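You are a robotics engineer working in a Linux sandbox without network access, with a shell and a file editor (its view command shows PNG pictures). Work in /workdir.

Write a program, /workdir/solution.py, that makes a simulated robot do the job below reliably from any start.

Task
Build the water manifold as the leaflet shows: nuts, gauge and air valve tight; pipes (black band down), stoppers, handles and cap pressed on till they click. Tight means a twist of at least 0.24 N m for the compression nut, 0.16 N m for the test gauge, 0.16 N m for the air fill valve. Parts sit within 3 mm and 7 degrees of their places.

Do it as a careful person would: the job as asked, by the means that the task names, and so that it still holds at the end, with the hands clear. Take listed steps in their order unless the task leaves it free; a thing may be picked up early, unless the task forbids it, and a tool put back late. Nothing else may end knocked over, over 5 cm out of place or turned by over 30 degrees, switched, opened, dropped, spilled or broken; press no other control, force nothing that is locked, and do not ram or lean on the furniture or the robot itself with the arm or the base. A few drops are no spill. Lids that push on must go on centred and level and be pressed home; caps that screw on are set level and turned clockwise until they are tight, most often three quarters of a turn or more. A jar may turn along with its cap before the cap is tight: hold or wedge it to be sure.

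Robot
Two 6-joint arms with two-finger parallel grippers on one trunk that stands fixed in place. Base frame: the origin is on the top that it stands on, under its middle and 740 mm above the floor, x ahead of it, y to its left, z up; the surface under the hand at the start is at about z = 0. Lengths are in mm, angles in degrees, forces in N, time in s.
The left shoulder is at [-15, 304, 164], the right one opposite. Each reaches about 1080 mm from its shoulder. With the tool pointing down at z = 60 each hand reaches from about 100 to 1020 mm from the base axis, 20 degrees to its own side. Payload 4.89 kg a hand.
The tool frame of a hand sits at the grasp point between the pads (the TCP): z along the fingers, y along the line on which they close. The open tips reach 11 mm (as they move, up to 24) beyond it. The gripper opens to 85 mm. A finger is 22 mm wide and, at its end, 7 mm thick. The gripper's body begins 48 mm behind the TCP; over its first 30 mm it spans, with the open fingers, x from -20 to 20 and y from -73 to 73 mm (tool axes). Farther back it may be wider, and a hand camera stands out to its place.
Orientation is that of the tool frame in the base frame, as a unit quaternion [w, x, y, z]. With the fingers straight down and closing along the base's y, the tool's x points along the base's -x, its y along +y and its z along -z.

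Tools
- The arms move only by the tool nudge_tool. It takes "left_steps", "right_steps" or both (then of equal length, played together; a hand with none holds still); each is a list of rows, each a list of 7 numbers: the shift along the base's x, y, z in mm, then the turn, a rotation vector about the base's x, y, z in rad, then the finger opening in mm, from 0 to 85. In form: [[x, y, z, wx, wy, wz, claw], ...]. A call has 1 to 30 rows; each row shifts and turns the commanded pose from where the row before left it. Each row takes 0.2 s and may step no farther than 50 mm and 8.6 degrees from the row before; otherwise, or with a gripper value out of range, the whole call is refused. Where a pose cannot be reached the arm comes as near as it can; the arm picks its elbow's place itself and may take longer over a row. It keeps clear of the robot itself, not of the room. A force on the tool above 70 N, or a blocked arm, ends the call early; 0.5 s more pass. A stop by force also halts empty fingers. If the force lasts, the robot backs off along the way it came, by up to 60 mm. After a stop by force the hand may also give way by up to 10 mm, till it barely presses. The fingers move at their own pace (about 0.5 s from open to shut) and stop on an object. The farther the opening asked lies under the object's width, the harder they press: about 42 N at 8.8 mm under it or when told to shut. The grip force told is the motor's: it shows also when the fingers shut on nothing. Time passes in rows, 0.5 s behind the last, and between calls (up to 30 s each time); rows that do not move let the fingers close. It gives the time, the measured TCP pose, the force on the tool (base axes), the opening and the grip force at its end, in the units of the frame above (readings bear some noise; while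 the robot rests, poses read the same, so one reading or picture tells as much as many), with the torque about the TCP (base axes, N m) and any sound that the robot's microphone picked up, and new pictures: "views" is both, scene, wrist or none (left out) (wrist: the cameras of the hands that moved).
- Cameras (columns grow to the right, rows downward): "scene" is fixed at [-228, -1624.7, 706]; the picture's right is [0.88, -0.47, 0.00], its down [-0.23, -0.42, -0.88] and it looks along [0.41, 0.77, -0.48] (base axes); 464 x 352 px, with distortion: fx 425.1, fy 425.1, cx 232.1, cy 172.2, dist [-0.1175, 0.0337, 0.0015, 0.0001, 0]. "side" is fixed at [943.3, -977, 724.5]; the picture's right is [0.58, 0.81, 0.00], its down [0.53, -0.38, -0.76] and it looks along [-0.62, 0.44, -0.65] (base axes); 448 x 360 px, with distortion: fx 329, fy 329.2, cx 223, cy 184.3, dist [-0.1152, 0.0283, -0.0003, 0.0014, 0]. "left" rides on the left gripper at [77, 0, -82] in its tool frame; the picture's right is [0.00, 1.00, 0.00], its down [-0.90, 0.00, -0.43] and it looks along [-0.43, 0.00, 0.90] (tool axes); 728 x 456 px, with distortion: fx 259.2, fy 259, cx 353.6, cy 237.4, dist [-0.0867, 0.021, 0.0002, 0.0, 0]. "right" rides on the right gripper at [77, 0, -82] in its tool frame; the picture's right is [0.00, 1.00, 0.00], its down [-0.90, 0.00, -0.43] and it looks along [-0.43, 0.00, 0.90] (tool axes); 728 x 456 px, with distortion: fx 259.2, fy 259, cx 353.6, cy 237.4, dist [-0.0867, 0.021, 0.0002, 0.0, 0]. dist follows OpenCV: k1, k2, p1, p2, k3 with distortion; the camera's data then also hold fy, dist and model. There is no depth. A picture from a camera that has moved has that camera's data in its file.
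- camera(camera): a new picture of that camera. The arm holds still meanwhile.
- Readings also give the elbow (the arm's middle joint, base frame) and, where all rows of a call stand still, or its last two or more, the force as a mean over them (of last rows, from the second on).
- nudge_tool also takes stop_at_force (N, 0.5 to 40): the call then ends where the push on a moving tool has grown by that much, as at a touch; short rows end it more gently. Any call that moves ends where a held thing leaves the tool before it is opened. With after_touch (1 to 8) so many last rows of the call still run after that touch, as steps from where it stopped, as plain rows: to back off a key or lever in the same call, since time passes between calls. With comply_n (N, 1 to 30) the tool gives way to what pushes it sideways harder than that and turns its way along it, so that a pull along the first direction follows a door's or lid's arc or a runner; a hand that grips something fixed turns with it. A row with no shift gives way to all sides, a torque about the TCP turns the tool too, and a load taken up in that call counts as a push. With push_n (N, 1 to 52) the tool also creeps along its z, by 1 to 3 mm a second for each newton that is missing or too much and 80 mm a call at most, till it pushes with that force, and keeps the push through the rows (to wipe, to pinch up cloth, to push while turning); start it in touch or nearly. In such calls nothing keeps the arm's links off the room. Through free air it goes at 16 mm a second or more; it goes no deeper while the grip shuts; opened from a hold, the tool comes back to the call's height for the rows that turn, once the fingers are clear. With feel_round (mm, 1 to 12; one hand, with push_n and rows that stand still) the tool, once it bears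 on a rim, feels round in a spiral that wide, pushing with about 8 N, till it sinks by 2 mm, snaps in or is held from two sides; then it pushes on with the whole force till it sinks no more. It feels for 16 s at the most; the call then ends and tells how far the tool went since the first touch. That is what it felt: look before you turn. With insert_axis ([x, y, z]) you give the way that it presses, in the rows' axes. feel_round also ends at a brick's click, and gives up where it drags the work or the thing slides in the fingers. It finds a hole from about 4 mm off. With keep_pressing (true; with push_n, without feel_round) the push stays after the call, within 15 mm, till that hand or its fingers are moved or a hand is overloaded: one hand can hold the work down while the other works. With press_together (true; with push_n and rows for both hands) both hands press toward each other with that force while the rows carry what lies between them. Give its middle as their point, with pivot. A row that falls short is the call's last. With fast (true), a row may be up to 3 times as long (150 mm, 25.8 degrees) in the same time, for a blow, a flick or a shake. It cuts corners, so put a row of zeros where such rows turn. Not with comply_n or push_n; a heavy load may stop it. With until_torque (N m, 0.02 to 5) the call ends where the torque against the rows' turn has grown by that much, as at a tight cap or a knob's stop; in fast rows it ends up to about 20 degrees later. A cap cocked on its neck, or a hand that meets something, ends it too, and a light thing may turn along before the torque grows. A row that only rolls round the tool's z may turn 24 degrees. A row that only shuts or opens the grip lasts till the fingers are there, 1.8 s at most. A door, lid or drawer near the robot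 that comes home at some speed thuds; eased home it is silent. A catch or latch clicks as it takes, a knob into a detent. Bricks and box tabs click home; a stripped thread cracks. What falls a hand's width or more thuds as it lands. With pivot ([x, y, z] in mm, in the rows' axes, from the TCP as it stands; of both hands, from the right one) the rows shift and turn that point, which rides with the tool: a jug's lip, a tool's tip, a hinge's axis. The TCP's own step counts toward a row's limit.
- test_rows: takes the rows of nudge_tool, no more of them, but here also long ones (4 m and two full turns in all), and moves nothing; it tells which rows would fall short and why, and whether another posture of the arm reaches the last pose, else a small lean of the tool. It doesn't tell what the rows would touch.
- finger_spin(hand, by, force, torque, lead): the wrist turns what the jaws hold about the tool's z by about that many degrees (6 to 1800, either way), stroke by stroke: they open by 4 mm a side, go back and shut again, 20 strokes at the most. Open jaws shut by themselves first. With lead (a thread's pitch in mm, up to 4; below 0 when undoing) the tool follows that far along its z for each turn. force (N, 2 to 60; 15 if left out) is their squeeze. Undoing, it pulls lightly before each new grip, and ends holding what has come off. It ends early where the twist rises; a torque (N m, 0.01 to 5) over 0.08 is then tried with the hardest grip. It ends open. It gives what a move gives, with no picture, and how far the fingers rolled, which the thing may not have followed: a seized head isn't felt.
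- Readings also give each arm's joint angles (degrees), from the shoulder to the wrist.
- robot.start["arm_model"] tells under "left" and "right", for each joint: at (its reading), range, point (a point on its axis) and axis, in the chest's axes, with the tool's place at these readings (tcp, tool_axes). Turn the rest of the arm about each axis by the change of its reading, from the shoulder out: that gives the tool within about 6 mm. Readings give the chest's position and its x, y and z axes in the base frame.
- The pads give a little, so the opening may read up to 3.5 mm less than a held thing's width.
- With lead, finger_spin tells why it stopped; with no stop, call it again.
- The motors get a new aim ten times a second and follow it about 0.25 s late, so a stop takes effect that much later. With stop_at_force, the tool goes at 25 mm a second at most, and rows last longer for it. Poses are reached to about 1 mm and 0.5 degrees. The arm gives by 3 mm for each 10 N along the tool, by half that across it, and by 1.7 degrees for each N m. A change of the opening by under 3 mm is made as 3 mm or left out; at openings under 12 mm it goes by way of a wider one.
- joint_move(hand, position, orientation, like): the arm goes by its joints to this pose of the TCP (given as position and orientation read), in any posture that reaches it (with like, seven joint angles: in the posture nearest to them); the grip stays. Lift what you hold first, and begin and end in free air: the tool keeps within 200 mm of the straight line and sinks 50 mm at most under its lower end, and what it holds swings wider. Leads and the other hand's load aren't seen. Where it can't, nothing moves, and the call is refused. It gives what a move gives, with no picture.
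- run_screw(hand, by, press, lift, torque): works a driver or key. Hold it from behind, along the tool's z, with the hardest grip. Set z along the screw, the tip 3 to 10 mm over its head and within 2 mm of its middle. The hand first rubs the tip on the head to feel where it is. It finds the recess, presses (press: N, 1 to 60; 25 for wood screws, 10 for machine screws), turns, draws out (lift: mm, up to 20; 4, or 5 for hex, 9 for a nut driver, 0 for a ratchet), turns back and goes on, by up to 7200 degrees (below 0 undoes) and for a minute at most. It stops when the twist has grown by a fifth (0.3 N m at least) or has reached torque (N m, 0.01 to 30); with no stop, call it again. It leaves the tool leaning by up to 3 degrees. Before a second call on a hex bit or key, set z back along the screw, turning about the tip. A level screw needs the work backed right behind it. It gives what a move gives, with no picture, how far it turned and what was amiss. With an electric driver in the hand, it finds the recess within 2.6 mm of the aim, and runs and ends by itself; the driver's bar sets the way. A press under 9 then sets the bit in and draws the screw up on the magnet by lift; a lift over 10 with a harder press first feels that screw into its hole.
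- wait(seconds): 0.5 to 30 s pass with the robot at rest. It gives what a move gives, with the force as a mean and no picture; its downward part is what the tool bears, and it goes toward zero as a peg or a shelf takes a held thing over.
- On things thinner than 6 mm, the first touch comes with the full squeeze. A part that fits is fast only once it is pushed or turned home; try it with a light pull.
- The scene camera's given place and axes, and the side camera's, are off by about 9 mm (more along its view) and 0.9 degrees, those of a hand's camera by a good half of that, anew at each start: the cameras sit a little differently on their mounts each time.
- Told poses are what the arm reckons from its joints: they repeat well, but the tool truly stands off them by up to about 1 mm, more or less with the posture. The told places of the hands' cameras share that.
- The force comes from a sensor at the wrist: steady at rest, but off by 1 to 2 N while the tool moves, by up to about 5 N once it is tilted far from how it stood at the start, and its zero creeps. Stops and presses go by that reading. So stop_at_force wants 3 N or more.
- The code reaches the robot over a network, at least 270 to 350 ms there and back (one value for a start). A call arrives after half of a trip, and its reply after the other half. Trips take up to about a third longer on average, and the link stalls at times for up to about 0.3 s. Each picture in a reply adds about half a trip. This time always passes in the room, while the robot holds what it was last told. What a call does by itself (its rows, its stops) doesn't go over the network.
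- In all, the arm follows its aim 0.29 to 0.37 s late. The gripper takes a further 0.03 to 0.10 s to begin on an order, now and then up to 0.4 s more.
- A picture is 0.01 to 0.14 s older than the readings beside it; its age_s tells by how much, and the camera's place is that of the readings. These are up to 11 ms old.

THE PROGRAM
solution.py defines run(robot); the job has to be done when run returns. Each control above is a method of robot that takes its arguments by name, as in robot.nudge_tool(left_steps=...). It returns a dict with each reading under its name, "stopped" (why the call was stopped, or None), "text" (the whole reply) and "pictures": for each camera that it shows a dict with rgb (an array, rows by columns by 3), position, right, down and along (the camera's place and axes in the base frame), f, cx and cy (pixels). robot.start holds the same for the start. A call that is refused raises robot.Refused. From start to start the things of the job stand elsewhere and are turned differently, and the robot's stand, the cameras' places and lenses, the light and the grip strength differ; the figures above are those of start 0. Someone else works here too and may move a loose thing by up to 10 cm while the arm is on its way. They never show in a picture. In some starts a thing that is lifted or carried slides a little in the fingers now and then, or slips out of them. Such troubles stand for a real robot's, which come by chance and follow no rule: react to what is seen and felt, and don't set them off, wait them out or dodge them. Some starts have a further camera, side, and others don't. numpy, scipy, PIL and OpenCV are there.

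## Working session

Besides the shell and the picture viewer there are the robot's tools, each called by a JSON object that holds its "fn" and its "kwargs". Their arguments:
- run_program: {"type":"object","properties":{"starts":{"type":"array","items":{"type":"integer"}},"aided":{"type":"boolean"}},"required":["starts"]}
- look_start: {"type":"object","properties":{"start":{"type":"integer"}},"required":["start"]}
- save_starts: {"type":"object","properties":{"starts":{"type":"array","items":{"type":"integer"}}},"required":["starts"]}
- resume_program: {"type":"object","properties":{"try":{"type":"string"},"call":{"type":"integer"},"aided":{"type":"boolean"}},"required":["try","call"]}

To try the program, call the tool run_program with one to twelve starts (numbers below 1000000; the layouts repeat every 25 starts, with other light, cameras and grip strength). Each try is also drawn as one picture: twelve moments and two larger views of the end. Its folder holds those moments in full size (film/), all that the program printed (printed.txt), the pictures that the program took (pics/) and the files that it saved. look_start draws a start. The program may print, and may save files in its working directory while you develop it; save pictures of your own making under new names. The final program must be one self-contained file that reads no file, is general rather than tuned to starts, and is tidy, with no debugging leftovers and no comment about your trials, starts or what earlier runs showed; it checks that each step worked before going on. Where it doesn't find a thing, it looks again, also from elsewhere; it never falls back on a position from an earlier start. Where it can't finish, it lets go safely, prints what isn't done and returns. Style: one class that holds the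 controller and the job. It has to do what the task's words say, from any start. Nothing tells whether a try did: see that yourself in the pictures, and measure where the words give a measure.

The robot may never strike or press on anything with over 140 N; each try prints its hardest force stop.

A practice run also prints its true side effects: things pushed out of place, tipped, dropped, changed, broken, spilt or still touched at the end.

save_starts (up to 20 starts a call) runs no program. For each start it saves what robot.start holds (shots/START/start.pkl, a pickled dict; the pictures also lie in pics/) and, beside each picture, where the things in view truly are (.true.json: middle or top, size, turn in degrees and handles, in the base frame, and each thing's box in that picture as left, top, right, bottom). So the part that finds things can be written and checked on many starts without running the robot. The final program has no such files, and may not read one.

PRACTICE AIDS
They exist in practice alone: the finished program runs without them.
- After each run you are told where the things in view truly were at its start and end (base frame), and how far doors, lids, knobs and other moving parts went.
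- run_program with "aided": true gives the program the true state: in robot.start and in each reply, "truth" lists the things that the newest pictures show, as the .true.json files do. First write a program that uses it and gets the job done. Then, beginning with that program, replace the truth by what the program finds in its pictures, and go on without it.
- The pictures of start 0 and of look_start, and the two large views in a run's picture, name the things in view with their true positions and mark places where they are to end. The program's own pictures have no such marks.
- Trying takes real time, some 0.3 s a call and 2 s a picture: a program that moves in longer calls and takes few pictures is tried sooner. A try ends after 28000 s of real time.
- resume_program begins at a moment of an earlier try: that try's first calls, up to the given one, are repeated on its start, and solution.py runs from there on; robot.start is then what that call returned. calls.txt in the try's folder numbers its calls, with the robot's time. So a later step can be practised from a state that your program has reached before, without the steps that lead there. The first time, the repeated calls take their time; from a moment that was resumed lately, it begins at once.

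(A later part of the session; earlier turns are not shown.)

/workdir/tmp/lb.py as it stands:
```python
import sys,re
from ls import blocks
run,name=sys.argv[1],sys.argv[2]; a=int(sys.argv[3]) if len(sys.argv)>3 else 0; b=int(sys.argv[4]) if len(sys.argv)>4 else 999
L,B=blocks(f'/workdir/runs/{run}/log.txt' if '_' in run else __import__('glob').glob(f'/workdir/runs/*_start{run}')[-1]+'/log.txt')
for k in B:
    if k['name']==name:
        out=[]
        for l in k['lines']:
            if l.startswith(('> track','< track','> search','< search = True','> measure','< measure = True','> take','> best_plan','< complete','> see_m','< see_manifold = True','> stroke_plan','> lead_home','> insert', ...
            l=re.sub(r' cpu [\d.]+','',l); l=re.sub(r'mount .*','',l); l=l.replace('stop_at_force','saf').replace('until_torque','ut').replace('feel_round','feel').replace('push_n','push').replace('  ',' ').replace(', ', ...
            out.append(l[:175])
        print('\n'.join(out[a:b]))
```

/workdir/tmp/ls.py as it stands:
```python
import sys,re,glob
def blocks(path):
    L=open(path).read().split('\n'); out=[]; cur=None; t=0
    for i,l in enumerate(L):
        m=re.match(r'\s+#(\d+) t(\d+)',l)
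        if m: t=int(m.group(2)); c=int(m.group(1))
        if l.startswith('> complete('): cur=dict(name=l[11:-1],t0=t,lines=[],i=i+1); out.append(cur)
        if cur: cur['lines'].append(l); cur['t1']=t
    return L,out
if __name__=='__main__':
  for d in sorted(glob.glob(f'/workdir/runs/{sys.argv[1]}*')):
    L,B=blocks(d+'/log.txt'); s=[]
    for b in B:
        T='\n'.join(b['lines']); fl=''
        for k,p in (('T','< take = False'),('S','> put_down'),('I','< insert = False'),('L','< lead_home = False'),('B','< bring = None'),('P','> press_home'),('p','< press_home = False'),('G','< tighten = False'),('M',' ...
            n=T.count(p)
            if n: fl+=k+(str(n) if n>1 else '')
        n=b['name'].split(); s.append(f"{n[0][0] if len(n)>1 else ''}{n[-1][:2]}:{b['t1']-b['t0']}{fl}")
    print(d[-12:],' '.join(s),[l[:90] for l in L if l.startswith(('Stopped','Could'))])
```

```bash
cd /workdir/tmp; python3 lb.py 226 "blue pipe" 0 60; echo; python3 lb.py 214 "red nut" -22
```

```text
< best_plan = plan right direct=True cost=2.1 w=(15 15) blue pipe standing [465.9 270.8] dir 0 r300 s1.30 tool [465.8 270.8 54.0] y15 t2
  #51 t121 r 6r g22 [469.3 272.0 143.8] y15 t2 21.5 F [0.0 0.1 -0.4] Tz 0.0
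  #52 t122 r 1r g35 [469.1 272.2 143.7] y15 t2 35.5 F [0.2 0.0 -0.6] Tz 0.0
  #53 picture
 measured blue pipe standing [464.9 270.7] dir 0 r185 s1.30
  #54 t124 r 1r g35 [467.3 271.4 133.4] y15 t2 35.5 F [-0.2 0.0 -0.2] Tz 0.02
  #55 t129 r 17r g35 saf=8 [464.3 271.7 53.9] y15 t2 35.5 F [-0.4 0.0 0.0] Tz 0.0
  #56 t130 r 1r g0 [464.3 271.7 53.9] y15 t2 15.2 F [-0.5 -0.1 0.3] Tz 0.01
  #57 t132 r 4r g0 [464.3 271.3 114.2] y15 t2 15.2 F [-0.3 -0.2 -0.9] Tz -0.01
  #58 t135 r 9r g0 [289.1 -54.3 174.3] y60 t3 15.2 F [0.1 0.1 -0.6] Tz 0.0
  #59 picture
 manifold [277.4 10.3 0.0 y-90.1] 
  #60 t137 r 1r g0 [289.5 -55.2 136.6] y60 t2 15.2 F [-0.6 0.3 -0.4] Tz 0.01
< bring = [289.8 -55.0 129.9 y-120.1]
  #61 t142 r 1r g0 push=50 feel=3 [289.8 -55.3 115.4] y60 t3 15.2 F [-1.2 -0.9 2.1] Tz 0.0 STOP stopped in row 1 (right hand): it sank and bears again or is held from two side
< lead_home = True
  #62 t144 r 1r g22 [289.8 -55.3 115.3] y60 t3 21.5 F [-0.3 -0.2 -0.2] Tz 0.0
  #63 t145 r 2r g22 [289.6 -55.4 174.6] y60 t2 21.5 F [-0.3 -0.3 -0.3] Tz -0.01
< insert = True
> press_home(blue pipe)
  #64 t147 r 2r g0 [289.9 -54.6 237.0] y60 t-0 14.8 F [-0.1 0.1 -0.6] Tz -0.01
  #65 picture
 manifold [277.4 10.5 0.0 y-90.1] 
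  #66 t149 r 1r g0 [290.0 -54.6 201.7] y60 t-0 14.8 F [0.0 -0.1 -0.5] Tz 0.01
  #67 t151 r 9r g0 saf=5 [289.8 -54.6 189.5] y60 t-0 14.8 F [0.1 0.3 0.9] Tz 0.03 STOP stopped in row 7 (right hand): the force on the tool changed by as much as was asked; th
  #68 t154 r 8r g0 push=52 [293.5 -50.3 186.0] y60 t-2 14.8 F [0.6 6.9 47.6] Tz -0.02
  #69 t155 r 2r g0 [286.4 -58.7 215.9] y60 t1 14.8 F [-0.5 -0.2 -0.6] Tz -0.02
  #70 t157 r 5r g0 [289.7 -53.3 239.8] y-270 t20 14.8 F [-0.7 -0.5 -1.0] Tz 0.01
  #71 picture
 manifold [277.4 10.3 0.0 y-90.1] 
  #72 t159 r 1r g0 [290.1 -53.5 205.1] y90 t20 14.8 F [-1.4 0.3 -0.7] Tz 0.09
  #73 t162 r 9r g0 saf=5 [289.7 -53.6 180.5] y90 t20 14.8 F [-1.0 -0.4 -0.7] Tz 0.06
  #74 t164 r 2r g0 [290.0 -53.4 239.7] y90 t20 14.8 F [-1.6 0.0 -1.7] Tz 0.06
< press_home = False
  #75 t167 r 12r g0 [319.3 -53.3 254.5] y0 t0 14.8 F [-0.5 -0.1 -0.3] Tz 0.0
  #76 t169 r 1r g85 [319.2 -53.3 254.4] y0 t0 85.2 F [-0.5 -0.2 -0.3] Tz 0.0 HEARD thud
  #77 picture
  #78 t172 r 4r g85 [449.3 10.0 254.5] y0 t0 85.2 F [-0.7 0.4 -0.3] Tz 0.01
  #79 picture
  #80 t175 r 7r g85 [159.3 9.7 254.9] y0 t-0 85.2 F [-0.3 0.1 0.1] Tz 0.0
  #81 picture
  #82 t179 r 9r g85 [449.1 -210.1 254.7] y0 t0 85.2 F [-0.3 0.3 -0.6] Tz 0.0
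  #83 picture
  #84 t183 r 7r g85 [159.1 -210.0 255.0] y0 t-0 85.2 F [0.0 -0.1 0.2] Tz 0.01
  #85 picture
  #86 t188 r 13r g85 [449.7 210.2 254.3] y0 t0 85.2 F [-0.3 0.1 -0.3] Tz 0.01
  #87 picture
  #88 t191 r 7r g85 [159.4 209.9 254.7] y0 t0 85.2 F [-0.4 0.1 -0.1] Tz 0.01
  #89 picture
  #90 t197 r 17r g85 [449.1 -430.3 254.3] y0 t-0 85.2 F [-0.2 0.2 -0.1] Tz -0.01
  #91 picture
  #92 t200 r 5r g85 [245.0 -430.2 229.0] y-0 t20 85.2 F [0.3 0.0 -0.3] Tz 0.05
  #93 picture
  #94 t207 r 25r g85 [382.0 390.2 253.0] y-0 t-15 85.2 F [-0.5 0.2 -0.3] Tz -0.03
  #95 picture
  #96 t210 r 5r g85 [245.1 390.1 229.3] y0 t20 85.2 F [0.8 0.0 -0.3] Tz 0.04
  #97 picture
  #98 t216 r 16r g85 [275.1 -28.3 253.8] y-240 t-0 85.2 F [0.2 0.2 0.1] Tz 0.01
  #99 picture
  #100 t219 r 4r g85 [405.4 35.9 254.3] y-240 t0 85.2 F [0.0 0.0 -0.5] Tz 0.01

 File "solution.py" line 1850 in wrapper
  result = method(self *arguments **options)
 File "solution.py" line 1688 in tighten
  self.swing(site plan.sweep / 2 - at STEP_ANGLE plan.gap)
  ~~~~~~~~~~^^^^^^^^^^^^^^^^^^^^^^^^^^^^^^^^^^^^^^^^^^^^^^^^^
 File "solution.py" line 1642 in swing
  start axis = arm.command apply(self.manifold [site.x site.y site.part.pose[2 3] + 10])
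                                   ^^^^^^^^^^^^^^
AttributeError: 'NoneType' object has no attribute 'pose'

manifold [321.0 -80.2 0.0 y-87.3] rack [387.4 210.1 0.0 y82.3] easel [520.0 -85.0 0.0 y-3.0]
   brass cap standing [521.3 229. ] dir 1 r454 s1.40
   white gauge standing [442.7 -82.5] dir 1 r293 s1.31
   red handle lying [ 362.6 -363.4] dir -67 r172 s1.15
   blue handle lying [ 452.5 -264.7] dir -127 r199 s1.19
   white handle lying [ 274.2 -505.3] dir -87 r375 s1.14
   brass nut standing [ 279.9 -412.8] dir -4 r262 s1.44
   black stopper lying [262.3 225.1] dir 145 r268 s1.18
   black stopper lying [417.8 18.4] dir 90 r243 s1.17
   black stopper lying [395.6 322.9] dir -8 r392 s1.07
   brass valve lying [169.8 -16. ] dir 132 r291 s1.30
```

```bash
cd /workdir/tmp; python3 lb.py 214 "red nut" | grep -v '^ *File\|^  \+[a-z~^]' | sed -n '20,30p;75,140p' | grep -v "1r g40"
```

```text
< insert = True
> tighten(red nut)
< stroke_plan = strokes right t35 centre 452.5 sweep 135
  #327 t612 r 7r g40 [328.0 36.6 159.1] y-268 t35 41.3 F [-1.0 -0.9 4.3] Tz 0.12
  #328 picture
 manifold [321.0 -80.2 0.0 y-87.3] 
  #330 t617 r 13r g40 saf=8 [329.5 -8.9 93.2] y-268 t35 41.3 F [-0.6 -1.3 4.5] Tz 0.09
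  #331 t620 r 9r g40 [325.1 -12.1 93.7] y-200 t35 41.3 F [1.9 -0.3 2.4] Tz 0.0
  #332 t622 r 1r g26 [325.0 -12.1 93.7] y-200 t35 33.5 F [1.5 -0.4 2.6] Tz 0.02
  #333 t625 r 17r g26 ut=0.22 [329.5 -8.3 93.4] y-265 t35 33.5 F [-0.4 -1.7 4.7] Tz 0.05 STOP stopped in row 9 (right hand): the torque grew by the a
  #379 t749 r 7r g40 [326.7 -16.8 94.5] y-200 t36 41.0 F [1.3 1.6 2.0] Tz -0.12
  #380 t750 r 1r g0 [327.0 -15.5 94.8] y-200 t36 31.2 F [3.3 4.6 2.4] Tz -0.07
  #381 t757 r 30r g0 ut=0.75 [327.0 -15.3 94.5] y-236 t36 31.2 F [2.5 -6.3 7.7] Tz 0.03
  #383 t761 r 5r g40 [326.7 -16.9 94.5] y-200 t36 40.6 F [1.0 0.3 2.6] Tz -0.01
  #384 t763 r 1r g26 [327.2 -16.4 94.6] y-200 t36 31.2 F [2.2 4.6 2.2] Tz -0.03
  #385 t767 r 17r g26 ut=0.22 [328.2 -13.2 93.8] y25 t37 31.2 F [-13.1 -11.1 4.1] Tz -0.06
  #387 t773 r 17r g40 [326.0 -16.8 94.4] y-200 t36 40.6 F [1.5 0.8 2.7] Tz -0.09
  #388 t775 r 1r g26 [326.7 -15.1 95.2] y-200 t36 31.2 F [3.7 7.3 3.9] Tz -0.03
  #389 t780 r 17r g26 ut=0.22 [328.4 -14.0 94.2] y25 t37 31.2 F [-10.3 -12.7 4.3] Tz -0.07
  #391 t786 r 17r g40 [326.4 -16.3 94.3] y-200 t36 41.0 F [1.1 1.1 1.8] Tz -0.09
  #392 t788 r 1r g26 [326.6 -15.1 94.5] y-200 t36 31.2 F [4.7 8.2 2.0] Tz -0.11
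  #393 t791 r 17r g26 ut=0.22 [326.5 -14.8 94.1] y-263 t36 31.2 F [0.6 -0.8 4.1] Tz 0.08 STOP stopped in row 9 (right hand): the torque grew by the a
  #395 t795 r 8r g40 [328.9 -17.5 94.8] y-200 t36 41.0 F [0.9 0.5 1.7] Tz -0.03
  #396 t797 r 1r g0 [329.8 -17.1 95.6] y-200 t36 32.4 F [4.6 2.2 4.2] Tz -0.09
  #397 t804 r 30r g0 ut=0.75 [328.1 -19.1 95.6] y-236 t36 32.4 F [2.7 -11.0 8.0] Tz 0.04
  #399 t807 r 5r g40 [328.6 -18.2 94.8] y-200 t36 40.6 F [1.6 1.4 2.2] Tz -0.12
  #400 t809 r 1r g26 [329.0 -17.2 94.9] y-200 t36 31.6 F [2.3 3.2 2.7] Tz 0.0
  #401 t811 r 17r g26 ut=0.22 [325.7 -17.4 94.5] y-265 t37 31.2 F [1.8 2.8 3.9] Tz -0.08 STOP stopped in row 10 (right hand): the torque grew by the a
  #403 t816 r 8r g40 [330.9 -21.4 94.9] y-199 t37 40.6 F [2.1 1.2 2.3] Tz -0.11
  #404 t817 r 1r g0 [335.4 -20.2 100.4] y-200 t38 15.2 F [16.3 3.3 14.2] Tz -0.23
Traceback (most recent call last):
AttributeError: 'NoneType' object has no attribute 'pose'

manifold [321.0 -80.2 0.0 y-87.3] rack [387.4 210.1 0.0 y82.3] easel [520.0 -85.0 0.0 y-3.0]
```

```bash
cd /workdir/tmp; python3 lb.py 214 "red nut" | sed -n '27,56p' | cut -c1-110;  python3 lb.py 214 "white nut" -16 | cut -c1-110; python3 lb.py 217 "red nut" 18 70 | grep "ut=\|^[<>]" | cut -c1-110
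```

```text
  #330 t617 r 13r g40 saf=8 [329.5 -8.9 93.2] y-268 t35 41.3 F [-0.6 -1.3 4.5] Tz 0.09
  #331 t620 r 9r g40 [325.1 -12.1 93.7] y-200 t35 41.3 F [1.9 -0.3 2.4] Tz 0.0
  #332 t622 r 1r g26 [325.0 -12.1 93.7] y-200 t35 33.5 F [1.5 -0.4 2.6] Tz 0.02
  #333 t625 r 17r g26 ut=0.22 [329.5 -8.3 93.4] y-265 t35 33.5 F [-0.4 -1.7 4.7] Tz 0.05 STOP stopped in row 9
  #334 t626 r 1r g40 [329.4 -8.3 93.4] y-265 t35 40.6 F [-1.0 -1.9 4.3] Tz 0.1
  #335 t629 r 8r g40 [324.1 -12.6 93.8] y-200 t35 40.6 F [0.9 1.2 2.7] Tz -0.09
  #336 t630 r 1r g0 [323.6 -12.5 93.8] y-199 t35 31.6 F [0.3 1.1 2.1] Tz -0.07
  #337 t637 r 30r g0 ut=0.75 [326.0 -9.2 93.6] y-236 t35 31.6 F [0.5 -1.4 3.9] Tz 0.09
  #338 t639 r 1r g40 [326.0 -9.2 93.6] y-236 t35 40.6 F [0.3 -0.6 3.3] Tz 0.04
  #339 t641 r 5r g40 [323.8 -12.8 93.6] y-200 t35 40.6 F [1.9 0.7 2.4] Tz -0.08
  #340 t642 r 1r g26 [324.0 -12.7 93.8] y-200 t35 31.6 F [2.2 0.6 2.6] Tz -0.12
  #341 t646 r 17r g26 ut=0.22 [328.9 -8.5 93.3] y-265 t35 31.6 F [-0.4 -1.7 3.2] Tz 0.05 STOP stopped in row 9
  #342 t647 r 1r g40 [328.9 -8.5 93.3] y-265 t35 41.0 F [-0.6 -1.3 3.5] Tz 0.09
  #343 t650 r 8r g40 [324.5 -13.5 94.0] y-200 t35 41.0 F [1.8 0.8 2.2] Tz -0.07
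  #344 t651 r 1r g0 [324.3 -13.1 94.0] y-200 t35 33.9 F [2.0 3.1 3.0] Tz -0.01
  #345 t658 r 30r g0 ut=0.75 [326.2 -10.7 93.7] y-236 t35 33.9 F [0.3 -1.0 4.3] Tz 0.08
  #346 t660 r 1r g40 [326.2 -10.6 93.7] y-236 t35 40.2 F [0.3 -0.6 3.7] Tz 0.05
  #347 t662 r 5r g40 [324.2 -13.3 93.7] y-200 t35 40.2 F [2.4 1.0 2.2] Tz -0.11
  #348 t664 r 1r g26 [324.1 -13.0 93.8] y-200 t35 33.1 F [3.5 5.3 2.4] Tz -0.11
  #349 t666 r 17r g26 ut=0.22 [326.5 -10.0 93.6] y-246 t35 33.1 F [-0.2 0.0 3.8] Tz 0.05 STOP stopped in row 7
  #350 t668 r 1r g40 [326.5 -10.0 93.6] y-246 t35 40.6 F [-0.6 -0.6 4.2] Tz 0.1
  #351 t670 r 6r g40 [324.7 -14.4 93.6] y-200 t35 40.6 F [1.8 0.5 2.7] Tz -0.07
  #352 t671 r 1r g0 [324.6 -13.6 93.6] y-200 t35 33.1 F [1.7 2.9 3.3] Tz -0.03
  #353 t678 r 30r g0 ut=0.75 [326.1 -11.5 93.6] y-236 t35 33.1 F [2.2 -6.1 5.0] Tz 0.09
  #354 t680 r 1r g40 [326.1 -11.6 93.6] y-236 t35 40.2 F [0.5 -1.1 4.2] Tz 0.05
  #355 t682 r 5r g40 [324.6 -13.8 93.8] y-200 t35 40.2 F [1.5 0.2 2.8] Tz -0.01
  #356 t684 r 1r g26 [324.4 -13.5 93.8] y-200 t35 31.6 F [2.4 4.0 2.3] Tz 0.0
  #357 t688 r 17r g26 ut=0.22 [332.7 -12.8 93.3] y25 t36 31.6 F [-8.2 -8.0 1.2] Tz 0.05
  #358 t690 r 1r g40 [332.8 -12.8 93.2] y25 t36 41.0 F [-2.8 -1.5 1.0] Tz -0.02
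  #359 t695 r 17r g40 [324.7 -14.8 94.4] y-200 t35 41.0 F [1.9 0.5 2.2] Tz -0.07
  #299 t559 r 1r g26 [343.7 -76.0 93.3] y20 t52 33.9 F [0.8 -3.6 0.4] Tz -0.04
  #300 t561 r 4r g26 ut=0.22 [344.0 -81.1 93.0] y-10 t52 33.9 F [-2.7 -0.6 -1.3] Tz -0.2
  #301 t562 r 1r g40 [344.0 -81.0 93.0] y-10 t52 40.2 F [-2.9 -0.7 -1.9] Tz -0.15
  #302 t564 r 4r g40 [342.7 -75.6 93.1] y20 t52 40.2 F [-2.3 -3.0 0.9] Tz -0.23
  #303 t565 r 1r g26 [343.2 -76.0 93.4] y20 t52 31.6 F [-2.6 -2.5 1.0] Tz -0.13
  #304 t567 r 4r g26 ut=0.22 [343.7 -78.4 93.3] y5 t52 31.2 F [-3.5 -2.8 0.0] Tz -0.62 STOP stopped in row 4 (
  #305 t568 r 1r g40 [343.7 -78.3 93.2] y6 t52 41.0 F [-3.0 -1.7 -0.3] Tz -0.16
  #306 t570 r 2r g40 [343.3 -75.4 93.4] y21 t52 41.0 F [-1.8 -1.9 0.3] Tz -0.13
  #307 t571 r 1r g0 [343.5 -75.5 93.5] y21 t52 33.5 F [-1.1 -3.3 0.4] Tz -0.13
  #308 t576 r 25r g0 ut=0.75 [343.4 -79.0 93.5] y2 t52 31.6 F [-2.5 -0.9 -0.8] Tz -0.26 STOP stopped in row 17
  #309 t578 r 1r g40 [343.4 -79.0 93.4] y2 t52 40.6 F [-3.1 -1.0 -1.3] Tz -0.1
  #310 t579 r 1r g40 [343.4 -79.0 93.5] y2 t52 40.6 F [-2.9 -0.9 -1.3] Tz -0.09
  #311 t580 r 1r g40 [343.6 -78.6 93.5] y5 t52 40.6 F [-2.5 -1.5 -0.9] Tz -0.17
  #312 t581 r 2r g40 [407.3 -74.5 140.6] y5 t52 40.6 F [-3.0 -1.5 -0.3] Tz -0.16
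< tighten = True
Done: white nut.
< lead_home = True
< insert = True
> tighten(red nut)
< stroke_plan = strokes right t35 centre 450.0 sweep 135
  #348 t827 r 17r g26 ut=0.22 [295.0 -21.3 92.8] y23 t35 33.9 F [-2.1 -3.1 -1.8] Tz 0.09
  #352 t841 r 17r g26 ut=0.22 [294.0 -21.7 93.2] y23 t36 33.9 F [-4.5 -1.9 -1.2] Tz 0.07
  #356 t852 r 17r g26 ut=0.22 [289.3 -19.2 93.4] y-268 t35 33.9 F [-3.2 -2.3 -1.0] Tz 0.2 STOP stopped in row 
  #360 t864 r 30r g0 ut=0.75 [287.8 -21.2 93.6] y-238 t35 31.7 F [-0.8 -6.3 0.1] Tz 0.23
  #364 t876 r 30r g0 ut=0.75 [287.6 -20.8 94.0] y-238 t35 32.6 F [-4.3 -5.9 0.0] Tz 0.22
  #368 t888 r 30r g0 ut=0.75 [287.1 -20.9 93.7] y-239 t35 33.6 F [-4.6 -6.5 0.5] Tz 0.23
  #372 t900 r 30r g0 ut=0.75 [287.1 -21.0 94.0] y-239 t35 33.6 F [-4.3 -6.7 3.1] Tz 0.2
  #376 t912 r 30r g0 ut=0.75 [287.2 -21.4 93.5] y-238 t35 31.7 F [-0.7 -7.7 0.0] Tz 0.23
  #380 t924 r 30r g0 ut=0.75 [287.2 -21.7 93.8] y-239 t36 31.4 F [-0.9 -7.7 0.1] Tz 0.23
  #384 t936 r 30r g0 ut=0.75 [286.5 -20.5 93.5] y-239 t36 31.7 F [-4.6 -6.3 0.8] Tz 0.23
```

```bash
cd /workdir/tmp; python3 lb.py 217 "blue nut" 0 42 | cut -c1-150; echo; python3 lb.py 219 "blue ring" | cut -c1-150;  echo; python3 lb.py 220 "red ring" 0 22 | cut -c1-150
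```

```text
< best_plan = plan right direct=True cost=4.3 w=(31.3 34) brass nut standing [ 208.7 -418.6] dir 2 r191 s1.29 tool [212.4 -414.9 31.9] y45 t35
  #469 t1184 r 14r g40 [237.1 -390.2 81.3] y45 t35 40.6 F [-1.9 -0.8 -1.6] Tz 0.05
  #470 t1185 r 1r g47 [237.1 -390.1 81.3] y45 t35 46.7 F [-2.0 -1.1 -1.8] Tz 0.04
  #471 picture
< measure = False
 measured brass nut standing [ 208.7 -418.6] dir 2 rinf s1.29
< take = False
  #472 t1189 r 10r g47 [151.4 -319.0 229.0] y-239 t20 46.7 F [-1.1 -1.3 -0.8] Tz 0.04
  #473 t1190 r 1r g85 [151.5 -318.9 228.9] y-240 t20 85.1 F [-0.9 -1.3 -0.5] Tz 0.03
  #474 picture
< best_plan = plan right direct=True cost=4.2 w=(31.3 34) brass nut standing [ 189.6 -335.2] dir 0 r327 s1.32 tool [191.0 -334.4 32.3] y30 t22
  #475 t1195 r 12r g47 [210.9 -322.6 88.1] y30 t22 47.4 F [-0.9 -0.6 -1.2] Tz 0.0
  #476 picture
 measured brass nut standing [ 189.1 -335.7] dir -0 r188 s1.35
  #477 t1197 r 1r g47 [207.3 -325.2 79.1] y30 t22 47.4 F [-1.5 -0.5 -1.0] Tz 0.03
  #478 t1198 r 1r g47 [206.4 -325.1 78.1] y30 t22 47.4 F [-1.4 -0.3 -1.6] Tz 0.04
  #479 t1202 r 11r g47 saf=8 [190.0 -335.5 32.3] y30 t22 47.4 F [-0.7 0.0 -1.4] Tz 0.03
  #480 t1203 r 1r g0 [189.9 -335.4 32.3] y30 t22 31.7 F [-1.0 -0.1 -1.3] Tz 0.04
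  #481 t1204 r 2r g0 [189.6 -335.2 57.3] y30 t22 31.7 F [-1.0 -0.5 -2.4] Tz 0.01
  #482 t1206 r 7r g0 [289.7 -153.6 235.6] y75 t22 31.7 F [-1.5 -1.7 -2.6] Tz 0.03
  #483 picture
 manifold [277.0 -89.2 0.0 y-89.6] 
  #484 t1208 r 1r g0 [289.4 -154.2 196.4] y76 t22 31.7 F [-1.9 -1.2 -1.8] Tz 0.07
  #485 t1209 r 1r g0 [289.7 -153.4 196.2] y75 t22 31.7 F [-1.8 -1.2 -2.0] Tz 0.07
< bring = [290.1 -153.4 190.3 y-104.6]
  #486 t1212 r 9r g0 saf=4 [290.2 -153.2 180.1] y75 t22 31.7 F [-1.9 -1.4 -1.6] Tz 0.07
  #487 t1214 r 14r g0 saf=8 [290.1 -153.1 172.2] y75 t22 31.7 F [-1.8 -1.1 -2.2] Tz 0.04 STOP stopped in row 4 (right hand): the force on the tool cha
< lead_home = False
  #488 t1215 r 2r g0 [289.9 -153.1 235.1] y75 t22 31.7 F [-1.9 -1.7 -2.4] Tz 0.05
  #489 t1216 r 1r g0 [290.0 -153.0 234.8] y75 t22 31.7 F [-1.8 -1.5 -2.4] Tz 0.04
  #490 picture
 manifold [276.9 -89.1 0.0 y-89.6] 
  #491 t1218 r 1r g0 [290.1 -153.0 195.8] y75 t22 31.7 F [-1.9 -1.5 -2.0] Tz 0.07
< bring = [290.0 -153.2 190.3 y-104.6]
  #492 t1221 r 9r g0 saf=4 [289.9 -153.5 180.0] y75 t22 31.7 F [-2.0 -1.4 -1.6] Tz 0.07
  #493 t1224 r 14r g0 saf=8 [289.7 -153.3 113.8] y75 t22 31.7 F [-2.6 -1.1 -2.1] Tz 0.11
< lead_home = True
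  #494 t1226 r 1r g41 [289.7 -153.3 113.9] y76 t22 40.6 F [-2.1 -1.2 -1.2] Tz 0.09
  #495 t1227 r 3r g41 [289.9 -153.2 235.2] y76 t22 40.6 F [-2.1 -0.9 -1.4] Tz 0.06
< insert = True
> tighten(blue nut)
< stroke_plan = strokes right t35 centre 317.5 sweep 95

< best_plan = plan right direct=True cost=1.8 w=(20 21.5) copper ring standing [ 392.6 -233.2] dir 2 r164 s1.39 tool [392.5 -233.2 26.9] y30 t2
  #91 t200 r 7r g28 [394.2 -231.8 86.3] y30 t2 28.4 F [0.0 1.3 -0.3] Tz 0.0
  #92 t202 r 1r g34 [394.2 -232.0 87.2] y30 t2 34.4 F [0.4 1.2 0.2] Tz -0.01
  #93 picture
 measured copper ring standing [ 392.3 -233.9] dir -1 r175 s1.38
  #94 t204 r 1r g34 [394.0 -233.2 77.1] y30 t2 34.4 F [-0.2 0.7 -0.3] Tz 0.0
  #95 t207 r 11r g34 saf=8 [392.9 -233.9 27.3] y30 t2 34.4 F [-0.5 0.5 0.3] Tz 0.0
  #96 t209 r 1r g0 [392.9 -233.9 27.4] y30 t2 21.6 F [-0.4 0.7 0.3] Tz 0.0
  #97 t210 r 2r g0 [392.6 -233.9 52.6] y30 t2 21.6 F [-0.3 0.5 -0.8] Tz -0.02
  #98 t212 r 6r g0 [286.9 -104.8 230.9] y60 t2 21.6 F [0.8 -0.2 -0.3] Tz -0.01
  #99 picture
 manifold [273.7 -39.8 0.0 y-89.8] 
  #100 t214 r 1r g0 [286.9 -104.6 191.9] y60 t2 21.6 F [-0.1 0.5 0.3] Tz 0.01
< bring = [286.6 -104.3 185.4 y-119.8]
  #101 t216 r 9r g0 saf=4 [287.4 -104.3 185.3] y60 t2 21.6 F [0.6 0.5 0.1] Tz 0.0 STOP stopped in row 6 (right hand): the force on the tool changed by
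  #102 t222 r 1r g0 push=8 feel=3 [286.7 -104.8 178.8] y61 t2 20.4 F [0.6 1.1 1.2] Tz -0.01 STOP stopped in row 1 (right hand): it sank and bears agai
< lead_home = False
  #103 t223 r 2r g0 [286.4 -104.8 230.5] y60 t2 20.4 F [0.0 0.6 -0.4] Tz -0.01
  #104 t224 r 1r g0 [286.5 -104.8 230.2] y60 t2 20.4 F [-0.1 0.7 0.0] Tz -0.01
  #105 picture
 manifold [273.5 -39.7 0.0 y-89.9] 
  #106 t226 r 1r g0 [286.2 -104.4 191.2] y60 t2 20.4 F [0.8 1.2 0.5] Tz -0.01
< bring = [286.4 -104.2 185.4 y-119.9]
  #107 t229 r 9r g0 saf=4 [286.8 -104.0 182.1] y60 t2 20.4 F [-0.3 0.0 0.3] Tz 0.0 STOP stopped in row 8 (right hand): the force on the tool changed b
  #108 t235 r 1r g0 push=8 feel=5 [286.1 -105.3 178.1] y59 t1 20.4 F [1.1 2.1 0.6] Tz -0.01 STOP stopped in row 1 (right hand): it sank and bears agai
< lead_home = False
  #109 t236 r 2r g0 [285.6 -104.6 230.9] y60 t2 20.4 F [0.1 0.9 -1.1] Tz -0.01
> put_down()
  #110 t240 r 8r g0 [419.3 174.6 72.7] y-240 t2 20.4 F [-0.9 0.7 -0.7] Tz 0.0
  #111 t242 r 1r g0 [419.7 174.9 38.2] y-240 t2 20.4 F [-0.6 0.5 -0.1] Tz 0.0
  #112 t244 r 6r g0 saf=3.5 [419.7 174.8 28.8] y-240 t2 20.4 F [-0.3 0.4 0.7] Tz 0.0 STOP stopped in row 6 (right hand): the force on the tool changed
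  #113 t246 r 1r g34 [419.7 174.8 28.8] y-240 t2 34.0 F [-0.3 0.4 0.1] Tz -0.01
  #114 t247 r 1r g34 [419.7 176.0 72.7] y-240 t2 34.0 F [0.2 0.8 -1.1] Tz -0.01
< insert = False
< best_plan = plan right direct=True cost=1.7 w=(20 21.5) copper ring standing [420. 175.] dir 89 r175 s1.38 tool [420.0 174.9 26.9] y-240 t2
  #115 t249 r 1r g34 [418.8 176.6 87.1] y-240 t2 34.0 F [-0.9 1.2 -0.5] Tz -0.01
  #116 picture
 measured copper ring standing [420.3 174.1] dir 2 r175 s1.38
  #117 t251 r 1r g34 [419.2 175.8 76.8] y-240 t2 34.0 F [0.5 0.3 -0.7] Tz -0.01
  #118 t254 r 11r g34 saf=8 [420.3 174.5 27.4] y-240 t2 34.0 F [0.2 0.8 0.7] Tz 0.0
  #119 t256 r 1r g0 [420.2 174.5 27.5] y-240 t2 20.4 F [0.0 1.3 0.8] Tz 0.0
  #120 t257 r 2r g0 [420.2 174.6 52.6] y-240 t2 20.4 F [-0.1 1.0 -0.5] Tz 0.0
  #121 t260 r 9r g0 [286.2 -103.3 230.9] y60 t2 20.4 F [-0.1 1.3 0.1] Tz 0.01
  #122 picture
 manifold [273.3 -40.0 0.0 y-89.9] 
  #123 t262 r 1r g0 [286.5 -103.8 191.7] y60 t2 20.4 F [0.0 0.8 0.0] Tz 0.01
  #124 t263 r 1r g0 [286.5 -103.8 192.0] y60 t2 20.4 F [-0.2 1.0 0.4] Tz 0.01
< bring = [286.2 -104.6 185.5 y-119.9]
  #125 t266 r 9r g0 saf=4 [286.3 -104.5 175.2] y60 t2 20.4 F [0.2 0.3 -0.4] Tz 0.0
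  #126 t269 r 13r g0 saf=8 [286.4 -104.5 116.3] y60 t2 20.4 F [0.5 0.8 -0.6] Tz -0.01
< lead_home = True
  #127 t271 r 1r g28 [286.3 -104.5 116.3] y60 t2 28.1 F [-0.3 1.4 -0.4] Tz -0.01
  #128 t272 r 3r g28 [285.9 -105.0 230.7] y60 t2 28.1 F [0.9 0.6 -0.8] Tz -0.02
< insert = True
Done: blue ring.

< best_plan = plan right direct=True cost=3.5 w=(20 21.5) copper ring standing [ 121.2 -267.7] dir -1 r177 s1.31 tool [122.2 -266.1 28.9] y60 t22
  #77 t175 r 6r g28 [134.0 -247.2 84.6] y60 t22 28.5 F [0.1 1.1 -0.4] Tz 0.03
  #78 t176 r 1r g34 [134.0 -247.2 84.3] y60 t22 34.4 F [0.0 1.0 -0.6] Tz 0.03
  #79 picture
 measured copper ring standing [ 120.8 -267.9] dir 2 r178 s1.26
  #80 t179 r 1r g34 [131.5 -250.7 74.9] y60 t22 34.4 F [0.1 1.2 -0.3] Tz 0.03
  #81 t180 r 1r g34 [131.2 -249.6 75.0] y60 t22 34.4 F [-0.1 1.0 -0.6] Tz 0.04
  #82 t183 r 11r g34 saf=8 [121.4 -266.6 28.9] y60 t22 34.4 F [-0.4 1.0 0.0] Tz 0.05
  #83 t185 r 1r g0 [121.3 -266.5 29.0] y60 t22 21.7 F [-0.6 1.5 0.2] Tz 0.08
  #84 t186 r 2r g0 [121.6 -266.7 53.8] y60 t22 21.7 F [-0.4 1.1 -1.0] Tz 0.02
  #85 t188 r 12r g0 [194.2 -202.3 133.5] y79 t21 0.0 F [-0.1 1.3 -0.7] Tz -0.02 STOP stopped in row 4 (right hand): the held thing left the tool; the 
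< bring = None
< insert = False
< best_plan = plan right direct=True cost=3.9 w=(20 21.5) copper ring standing [ 232.3 -476.8] dir 0 r291 s1.35 tool [234.1 -476.3 28.9] y15 t22
  #86 t191 r 8r g0 [255.9 -470.4 84.6] y15 t22 0.0 F [-0.2 0.4 0.1] Tz 0.04
  #87 t193 r 1r g34 [255.8 -470.4 84.6] y15 t22 34.1 F [-0.3 0.5 0.4] Tz 0.05
  #88 picture
 measured copper ring standing [ 232.3 -478.4] dir 0 r178 s1.31
  #89 t195 r 1r g34 [252.0 -472.8 75.4] y15 t22 34.1 F [-0.2 0.1 0.8] Tz 0.02
  #90 t198 r 11r g34 saf=8 [234.6 -477.5 29.2] y15 t22 34.1 F [-0.2 0.2 0.5] Tz 0.05
  #91 t199 r 1r g0 [234.7 -477.5 29.3] y15 t22 22.0 F [-0.3 0.3 0.8] Tz 0.05
  #92 t201 r 2r g0 [235.0 -477.7 54.5] y15 t22 22.0 F [-0.4 0.5 -0.1] Tz 0.04
```

```bash
cd /workdir/tmp; grep -n "left the tool\|HEARD thud\|HEARD crack" ../runs/012*/log.txt | cut -c9-150; python3 lb.py 223 "blue handle" | cut -c1-260 | grep -v picture | head -48; grep -n -B6 -A6 "above 70\|70 N\|too high\|blocked" ../runs/012_start227/log.txt | cut -c1-200 | head -40
```

```text
012_start220/log.txt:227:   #85 t188 r 12r g0  -> [194.2 -202.3 133.5] yaw 79 tilt 21 gap 0.0 F [-0.1, 1.3, -0.7] Tz -0.02 STOP stopped in row
012_start220/log.txt:1141:   #661 t1488 r 13r g0  -> [132.4 -134.3 60.7] yaw -97 tilt -13 gap 0.0 F [0.1, -0.5, -1.9] Tz -0.02 STOP stopped in
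012_start223/log.txt:1159:   #660 t1490 l 30r g0 until_torque=0.55 -> [289.6 33.6 91.5] yaw -253 tilt 21 gap 0.0 F [-0.7, -2.2, 0.9] Tz 0.19 S
012_start226/log.txt:192:   #76 t169 r 1r g85  -> [319.2 -53.3 254.4] yaw 0 tilt 0 gap 85.2 F [-0.5, -0.2, -0.3] Tz 0.0 HEARD thud
012_start227/log.txt:1021:   #638 t1422 r 1r g0 push_n=50 feel_round=3 -> [209.1 -117.5 43.0] yaw -14 tilt -54 gap 24.0 F [-2.1, 2.1, 2.7] Tz 
012_start227/log.txt:1259:   #764 t1762 r 30r g0 until_torque=0.55 -> [305.6 -10.0 91.4] yaw -209 tilt 20 gap 0.0 F [-0.6, -0.1, 0.7] Tz 0.06 
< best_plan = plan right direct=False cost=3.5 w=(42 42) blue handle lying [ 155.2 -324.3] dir -7 r273 s1.24 tool [167.8 -326.0 25.7] y-7 t45 rest [130.0 125.0 0.0 y-70.0] sta
  #549 t1189 r 30r g49 [265.8 -338.4 125.1] y-7 t45 49.6 F [0.7 -1.1 0.2] Tz -0.11
  #550 t1190 r 3r g49 [209.4 -331.3 67.9] y-7 t45 49.6 F [-0.3 -1.7 1.0] Tz -0.17
  #551 t1192 r 1r g55 [209.6 -331.4 68.1] y-7 t45 55.6 F [-0.3 -1.7 1.1] Tz -0.17
 measured blue handle lying [ 155.5 -323.7] dir -8 r187 s1.13
  #553 t1194 r 1r g55 [203.0 -329.6 60.5] y-8 t45 55.6 F [-0.2 -2.1 0.1] Tz -0.19
  #554 t1195 r 1r g55 [203.2 -330.8 61.7] y-8 t45 55.6 F [-0.1 -1.6 0.6] Tz -0.16
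  #555 t1198 r 11r g55 saf=8 [174.1 -327.2 32.2] y-8 t45 55.6 F [0.6 -1.9 0.7] Tz -0.18 REACH .0 -402.1 586.1] right hand out of reach approached as far as the arm can: row 10
  #556 t1199 r 1r g55 [174.0 -327.2 32.2] y-8 t45 55.6 F [0.2 -1.8 0.7] Tz -0.18
  #557 t1200 r 2r g55 [209.3 -330.7 67.5] y-8 t45 55.6 F [0.5 -1.3 -0.4] Tz -0.12
< take = False
  #559 t1203 r 4r g55 [269.3 -323.4 229.4] y0 t20 55.6 F [-0.1 -1.4 -0.7] Tz -0.08
  #560 t1204 r 1r g85 [269.5 -323.4 229.3] y0 t20 85.2 F [0.0 -1.5 -0.4] Tz -0.08
< best_plan = plan right direct=False cost=4.7 w=(42 42) blue handle lying [ 197.3 -283.2] dir -9 r332 s1.19 tool [202.7 -284.1 27.0] y-9 t22 rest [120.3 125.0 7.0 y90.0] lyin
  #562 t1220 r 4r g55 [224.0 -287.2 82.5] y-9 t22 55.2 F [0.5 -1.2 0.6] Tz -0.06
 measured blue handle lying [ 197.8 -282.7] dir -11 r185 s1.14
  #564 t1222 r 1r g55 [221.3 -287.2 73.4] y-11 t22 55.2 F [-0.1 -1.3 0.3] Tz -0.07
  #565 t1225 r 11r g55 saf=8 [207.1 -284.4 37.4] y-11 t22 55.2 F [-0.1 -1.3 -0.3] Tz -0.08 REACH .1 -402.2 558.0] right hand out of reach approached as far as the arm can: row
  #566 t1226 r 1r g55 [207.0 -284.4 37.4] y-11 t22 55.2 F [0.0 -1.4 0.0] Tz -0.06
  #567 t1228 r 2r g55 [224.1 -287.6 82.5] y-9 t22 55.2 F [-0.3 -1.1 -0.6] Tz -0.07
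< take = False
< best_plan = plan left direct=False cost=4.6 w=(42 42) blue handle lying [ 197.8 -282.7] dir -11 r184 s1.17 tool [201.9 -283.5 24.9] y-11 t2 rest [122.6 118.8 7.0 y130.0] lyi
> park()
  #569 t1248 r 30r g55 [-224.6 -700.8 400.6] y-155 t0 55.2 F [-1.0 0.4 0.1] Tz 0.0
< park = None
> calibrate()
  #570 t1255 l 30r g85 [583.9 197.5 296.4] y28 t16 85.2 F [0.2 -1.1 0.7] Tz 0.03
  #571 t1258 l 8r g85 [377.1 -90.8 260.4] y0 t20 85.2 F [1.3 -1.6 -0.2] Tz -0.03
  #573 t1263 l 12r g85 [277.5 -84.4 235.6] y-270 t0 85.2 F [-0.5 0.0 0.7] Tz 0.02
  #575 t1272 l 30r g85 [239.2 -89.7 254.4] y-148 t0 85.2 F [0.1 -0.1 1.1] Tz 0.01
  #576 t1274 l 4r g85 [234.1 -90.4 256.8] y-180 t0 85.2 F [0.0 -0.8 0.4] Tz 0.01
  #578 t1279 l 12r g85 [276.8 -119.7 225.7] y-90 t10 85.2 F [0.1 0.2 0.3] Tz -0.02
< calibrate = 4 items
 manifold [278.6 -91.9 0.0 y-89.5] 
  #580 t1285 l 13r g55 [203.1 -284.2 84.1] y-10 t2 55.2 F [-0.2 -0.9 1.2] Tz 0.01
 measured blue handle lying [ 198.9 -284.9] dir -11 r174 s1.17
  #582 t1287 l 1r g55 [205.5 -285.5 74.8] y-10 t2 55.2 F [0.0 -0.3 1.3] Tz 0.02
  #583 t1288 l 1r g55 [204.3 -285.7 75.2] y-10 t2 55.2 F [0.3 -0.6 1.3] Tz 0.03
  #584 t1291 l 10r g55 saf=8 [202.7 -286.0 25.4] y-10 t2 55.2 F [0.3 -0.5 0.7] Tz 0.03
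  #585 t1293 l 1r g0 [202.8 -286.0 25.4] y-10 t2 42.0 F [0.1 -0.5 1.0] Tz 0.03
  #586 t1294 l 2r g0 [202.5 -285.9 49.9] y-10 t2 42.0 F [-0.1 -0.6 0.0] Tz 0.01
> put_down([122.6 118.8 7.0 y130.0])
  #587 t1299 l 14r g0 [133.0 127.6 70.9] y40 t2 42.0 F [-0.1 -0.6 0.7] Tz 0.04
  #588 t1300 l 1r g0 [132.2 126.9 36.3] y40 t2 42.0 F [0.1 -1.2 0.6] Tz 0.03
  #589 t1302 l 6r g0 saf=3.5 [133.5 127.5 25.3] y40 t2 42.0 F [-0.9 -0.6 1.3] Tz 0.03 STOP stopped in row 6 (left hand): the force on the tool changed by as much as was asked;
  #590 t1304 l 1r g55 [133.5 127.5 25.2] y40 t2 55.6 F [-0.7 -0.8 0.4] Tz 0.03
  #591 t1305 l 1r g55 [132.7 127.9 70.4] y40 t2 55.6 F [-0.1 -0.8 0.3] Tz 0.02
< best_plan = plan left direct=True cost=9.2 w=(42 42) blue handle lying [130. 125.] dir 40 r174 s1.17 tool [142.4 135.4 23.9] y40 t55
1075-< track = [260.8 -130.2 0.0 yaw -103.7] cpu 0.1
1076-< see_manifold = True cpu 0.2
1077-  manifold [261.0 -129.9 0.0 yaw -103.9] mount [ 0.36 -1.86  4.94] [-0.27  0.52  0.08]
1078-   #663 t1480 r 1r g0  -> [229.2 -54.9 90.2] yaw -14 tilt -35 gap 42.0 F [-1.3, 0.5, -0.3] Tz 0.09
1079-< bring = [229.0 -55.0 84.1 yaw 166.0] cpu 0.6
1080-> lead_home(red handle, [229.0 -55.0 84.1 yaw 166.0], 3)
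1081:   #664 t1489 r 1r g0 push_n=50 feel_round=3 -> [224.5 -55.4 45.0] yaw -14 tilt -43 gap 24.0 F [-5.0, 3.0, 0.5] Tz 0.32 HEARD snap STOP stopped in row 1 (right hand): the force on the tool passed
1082-< lead_home = True cpu 0.0
1083-   #665 t1491 r 1r g49  -> [225.2 -55.7 43.7] yaw -14 tilt -43 gap 49.7 F [-2.3, 0.3, 0.1] Tz 0.1
1084-   #666 t1492 r 2r g49  -> [229.3 -55.8 127.9] yaw -14 tilt -35 gap 49.7 F [-1.9, 0.5, -0.6] Tz 0.07
1085-< insert = True cpu 0.7
1086-< complete = None cpu 4.0
1087-Done: red handle.
```

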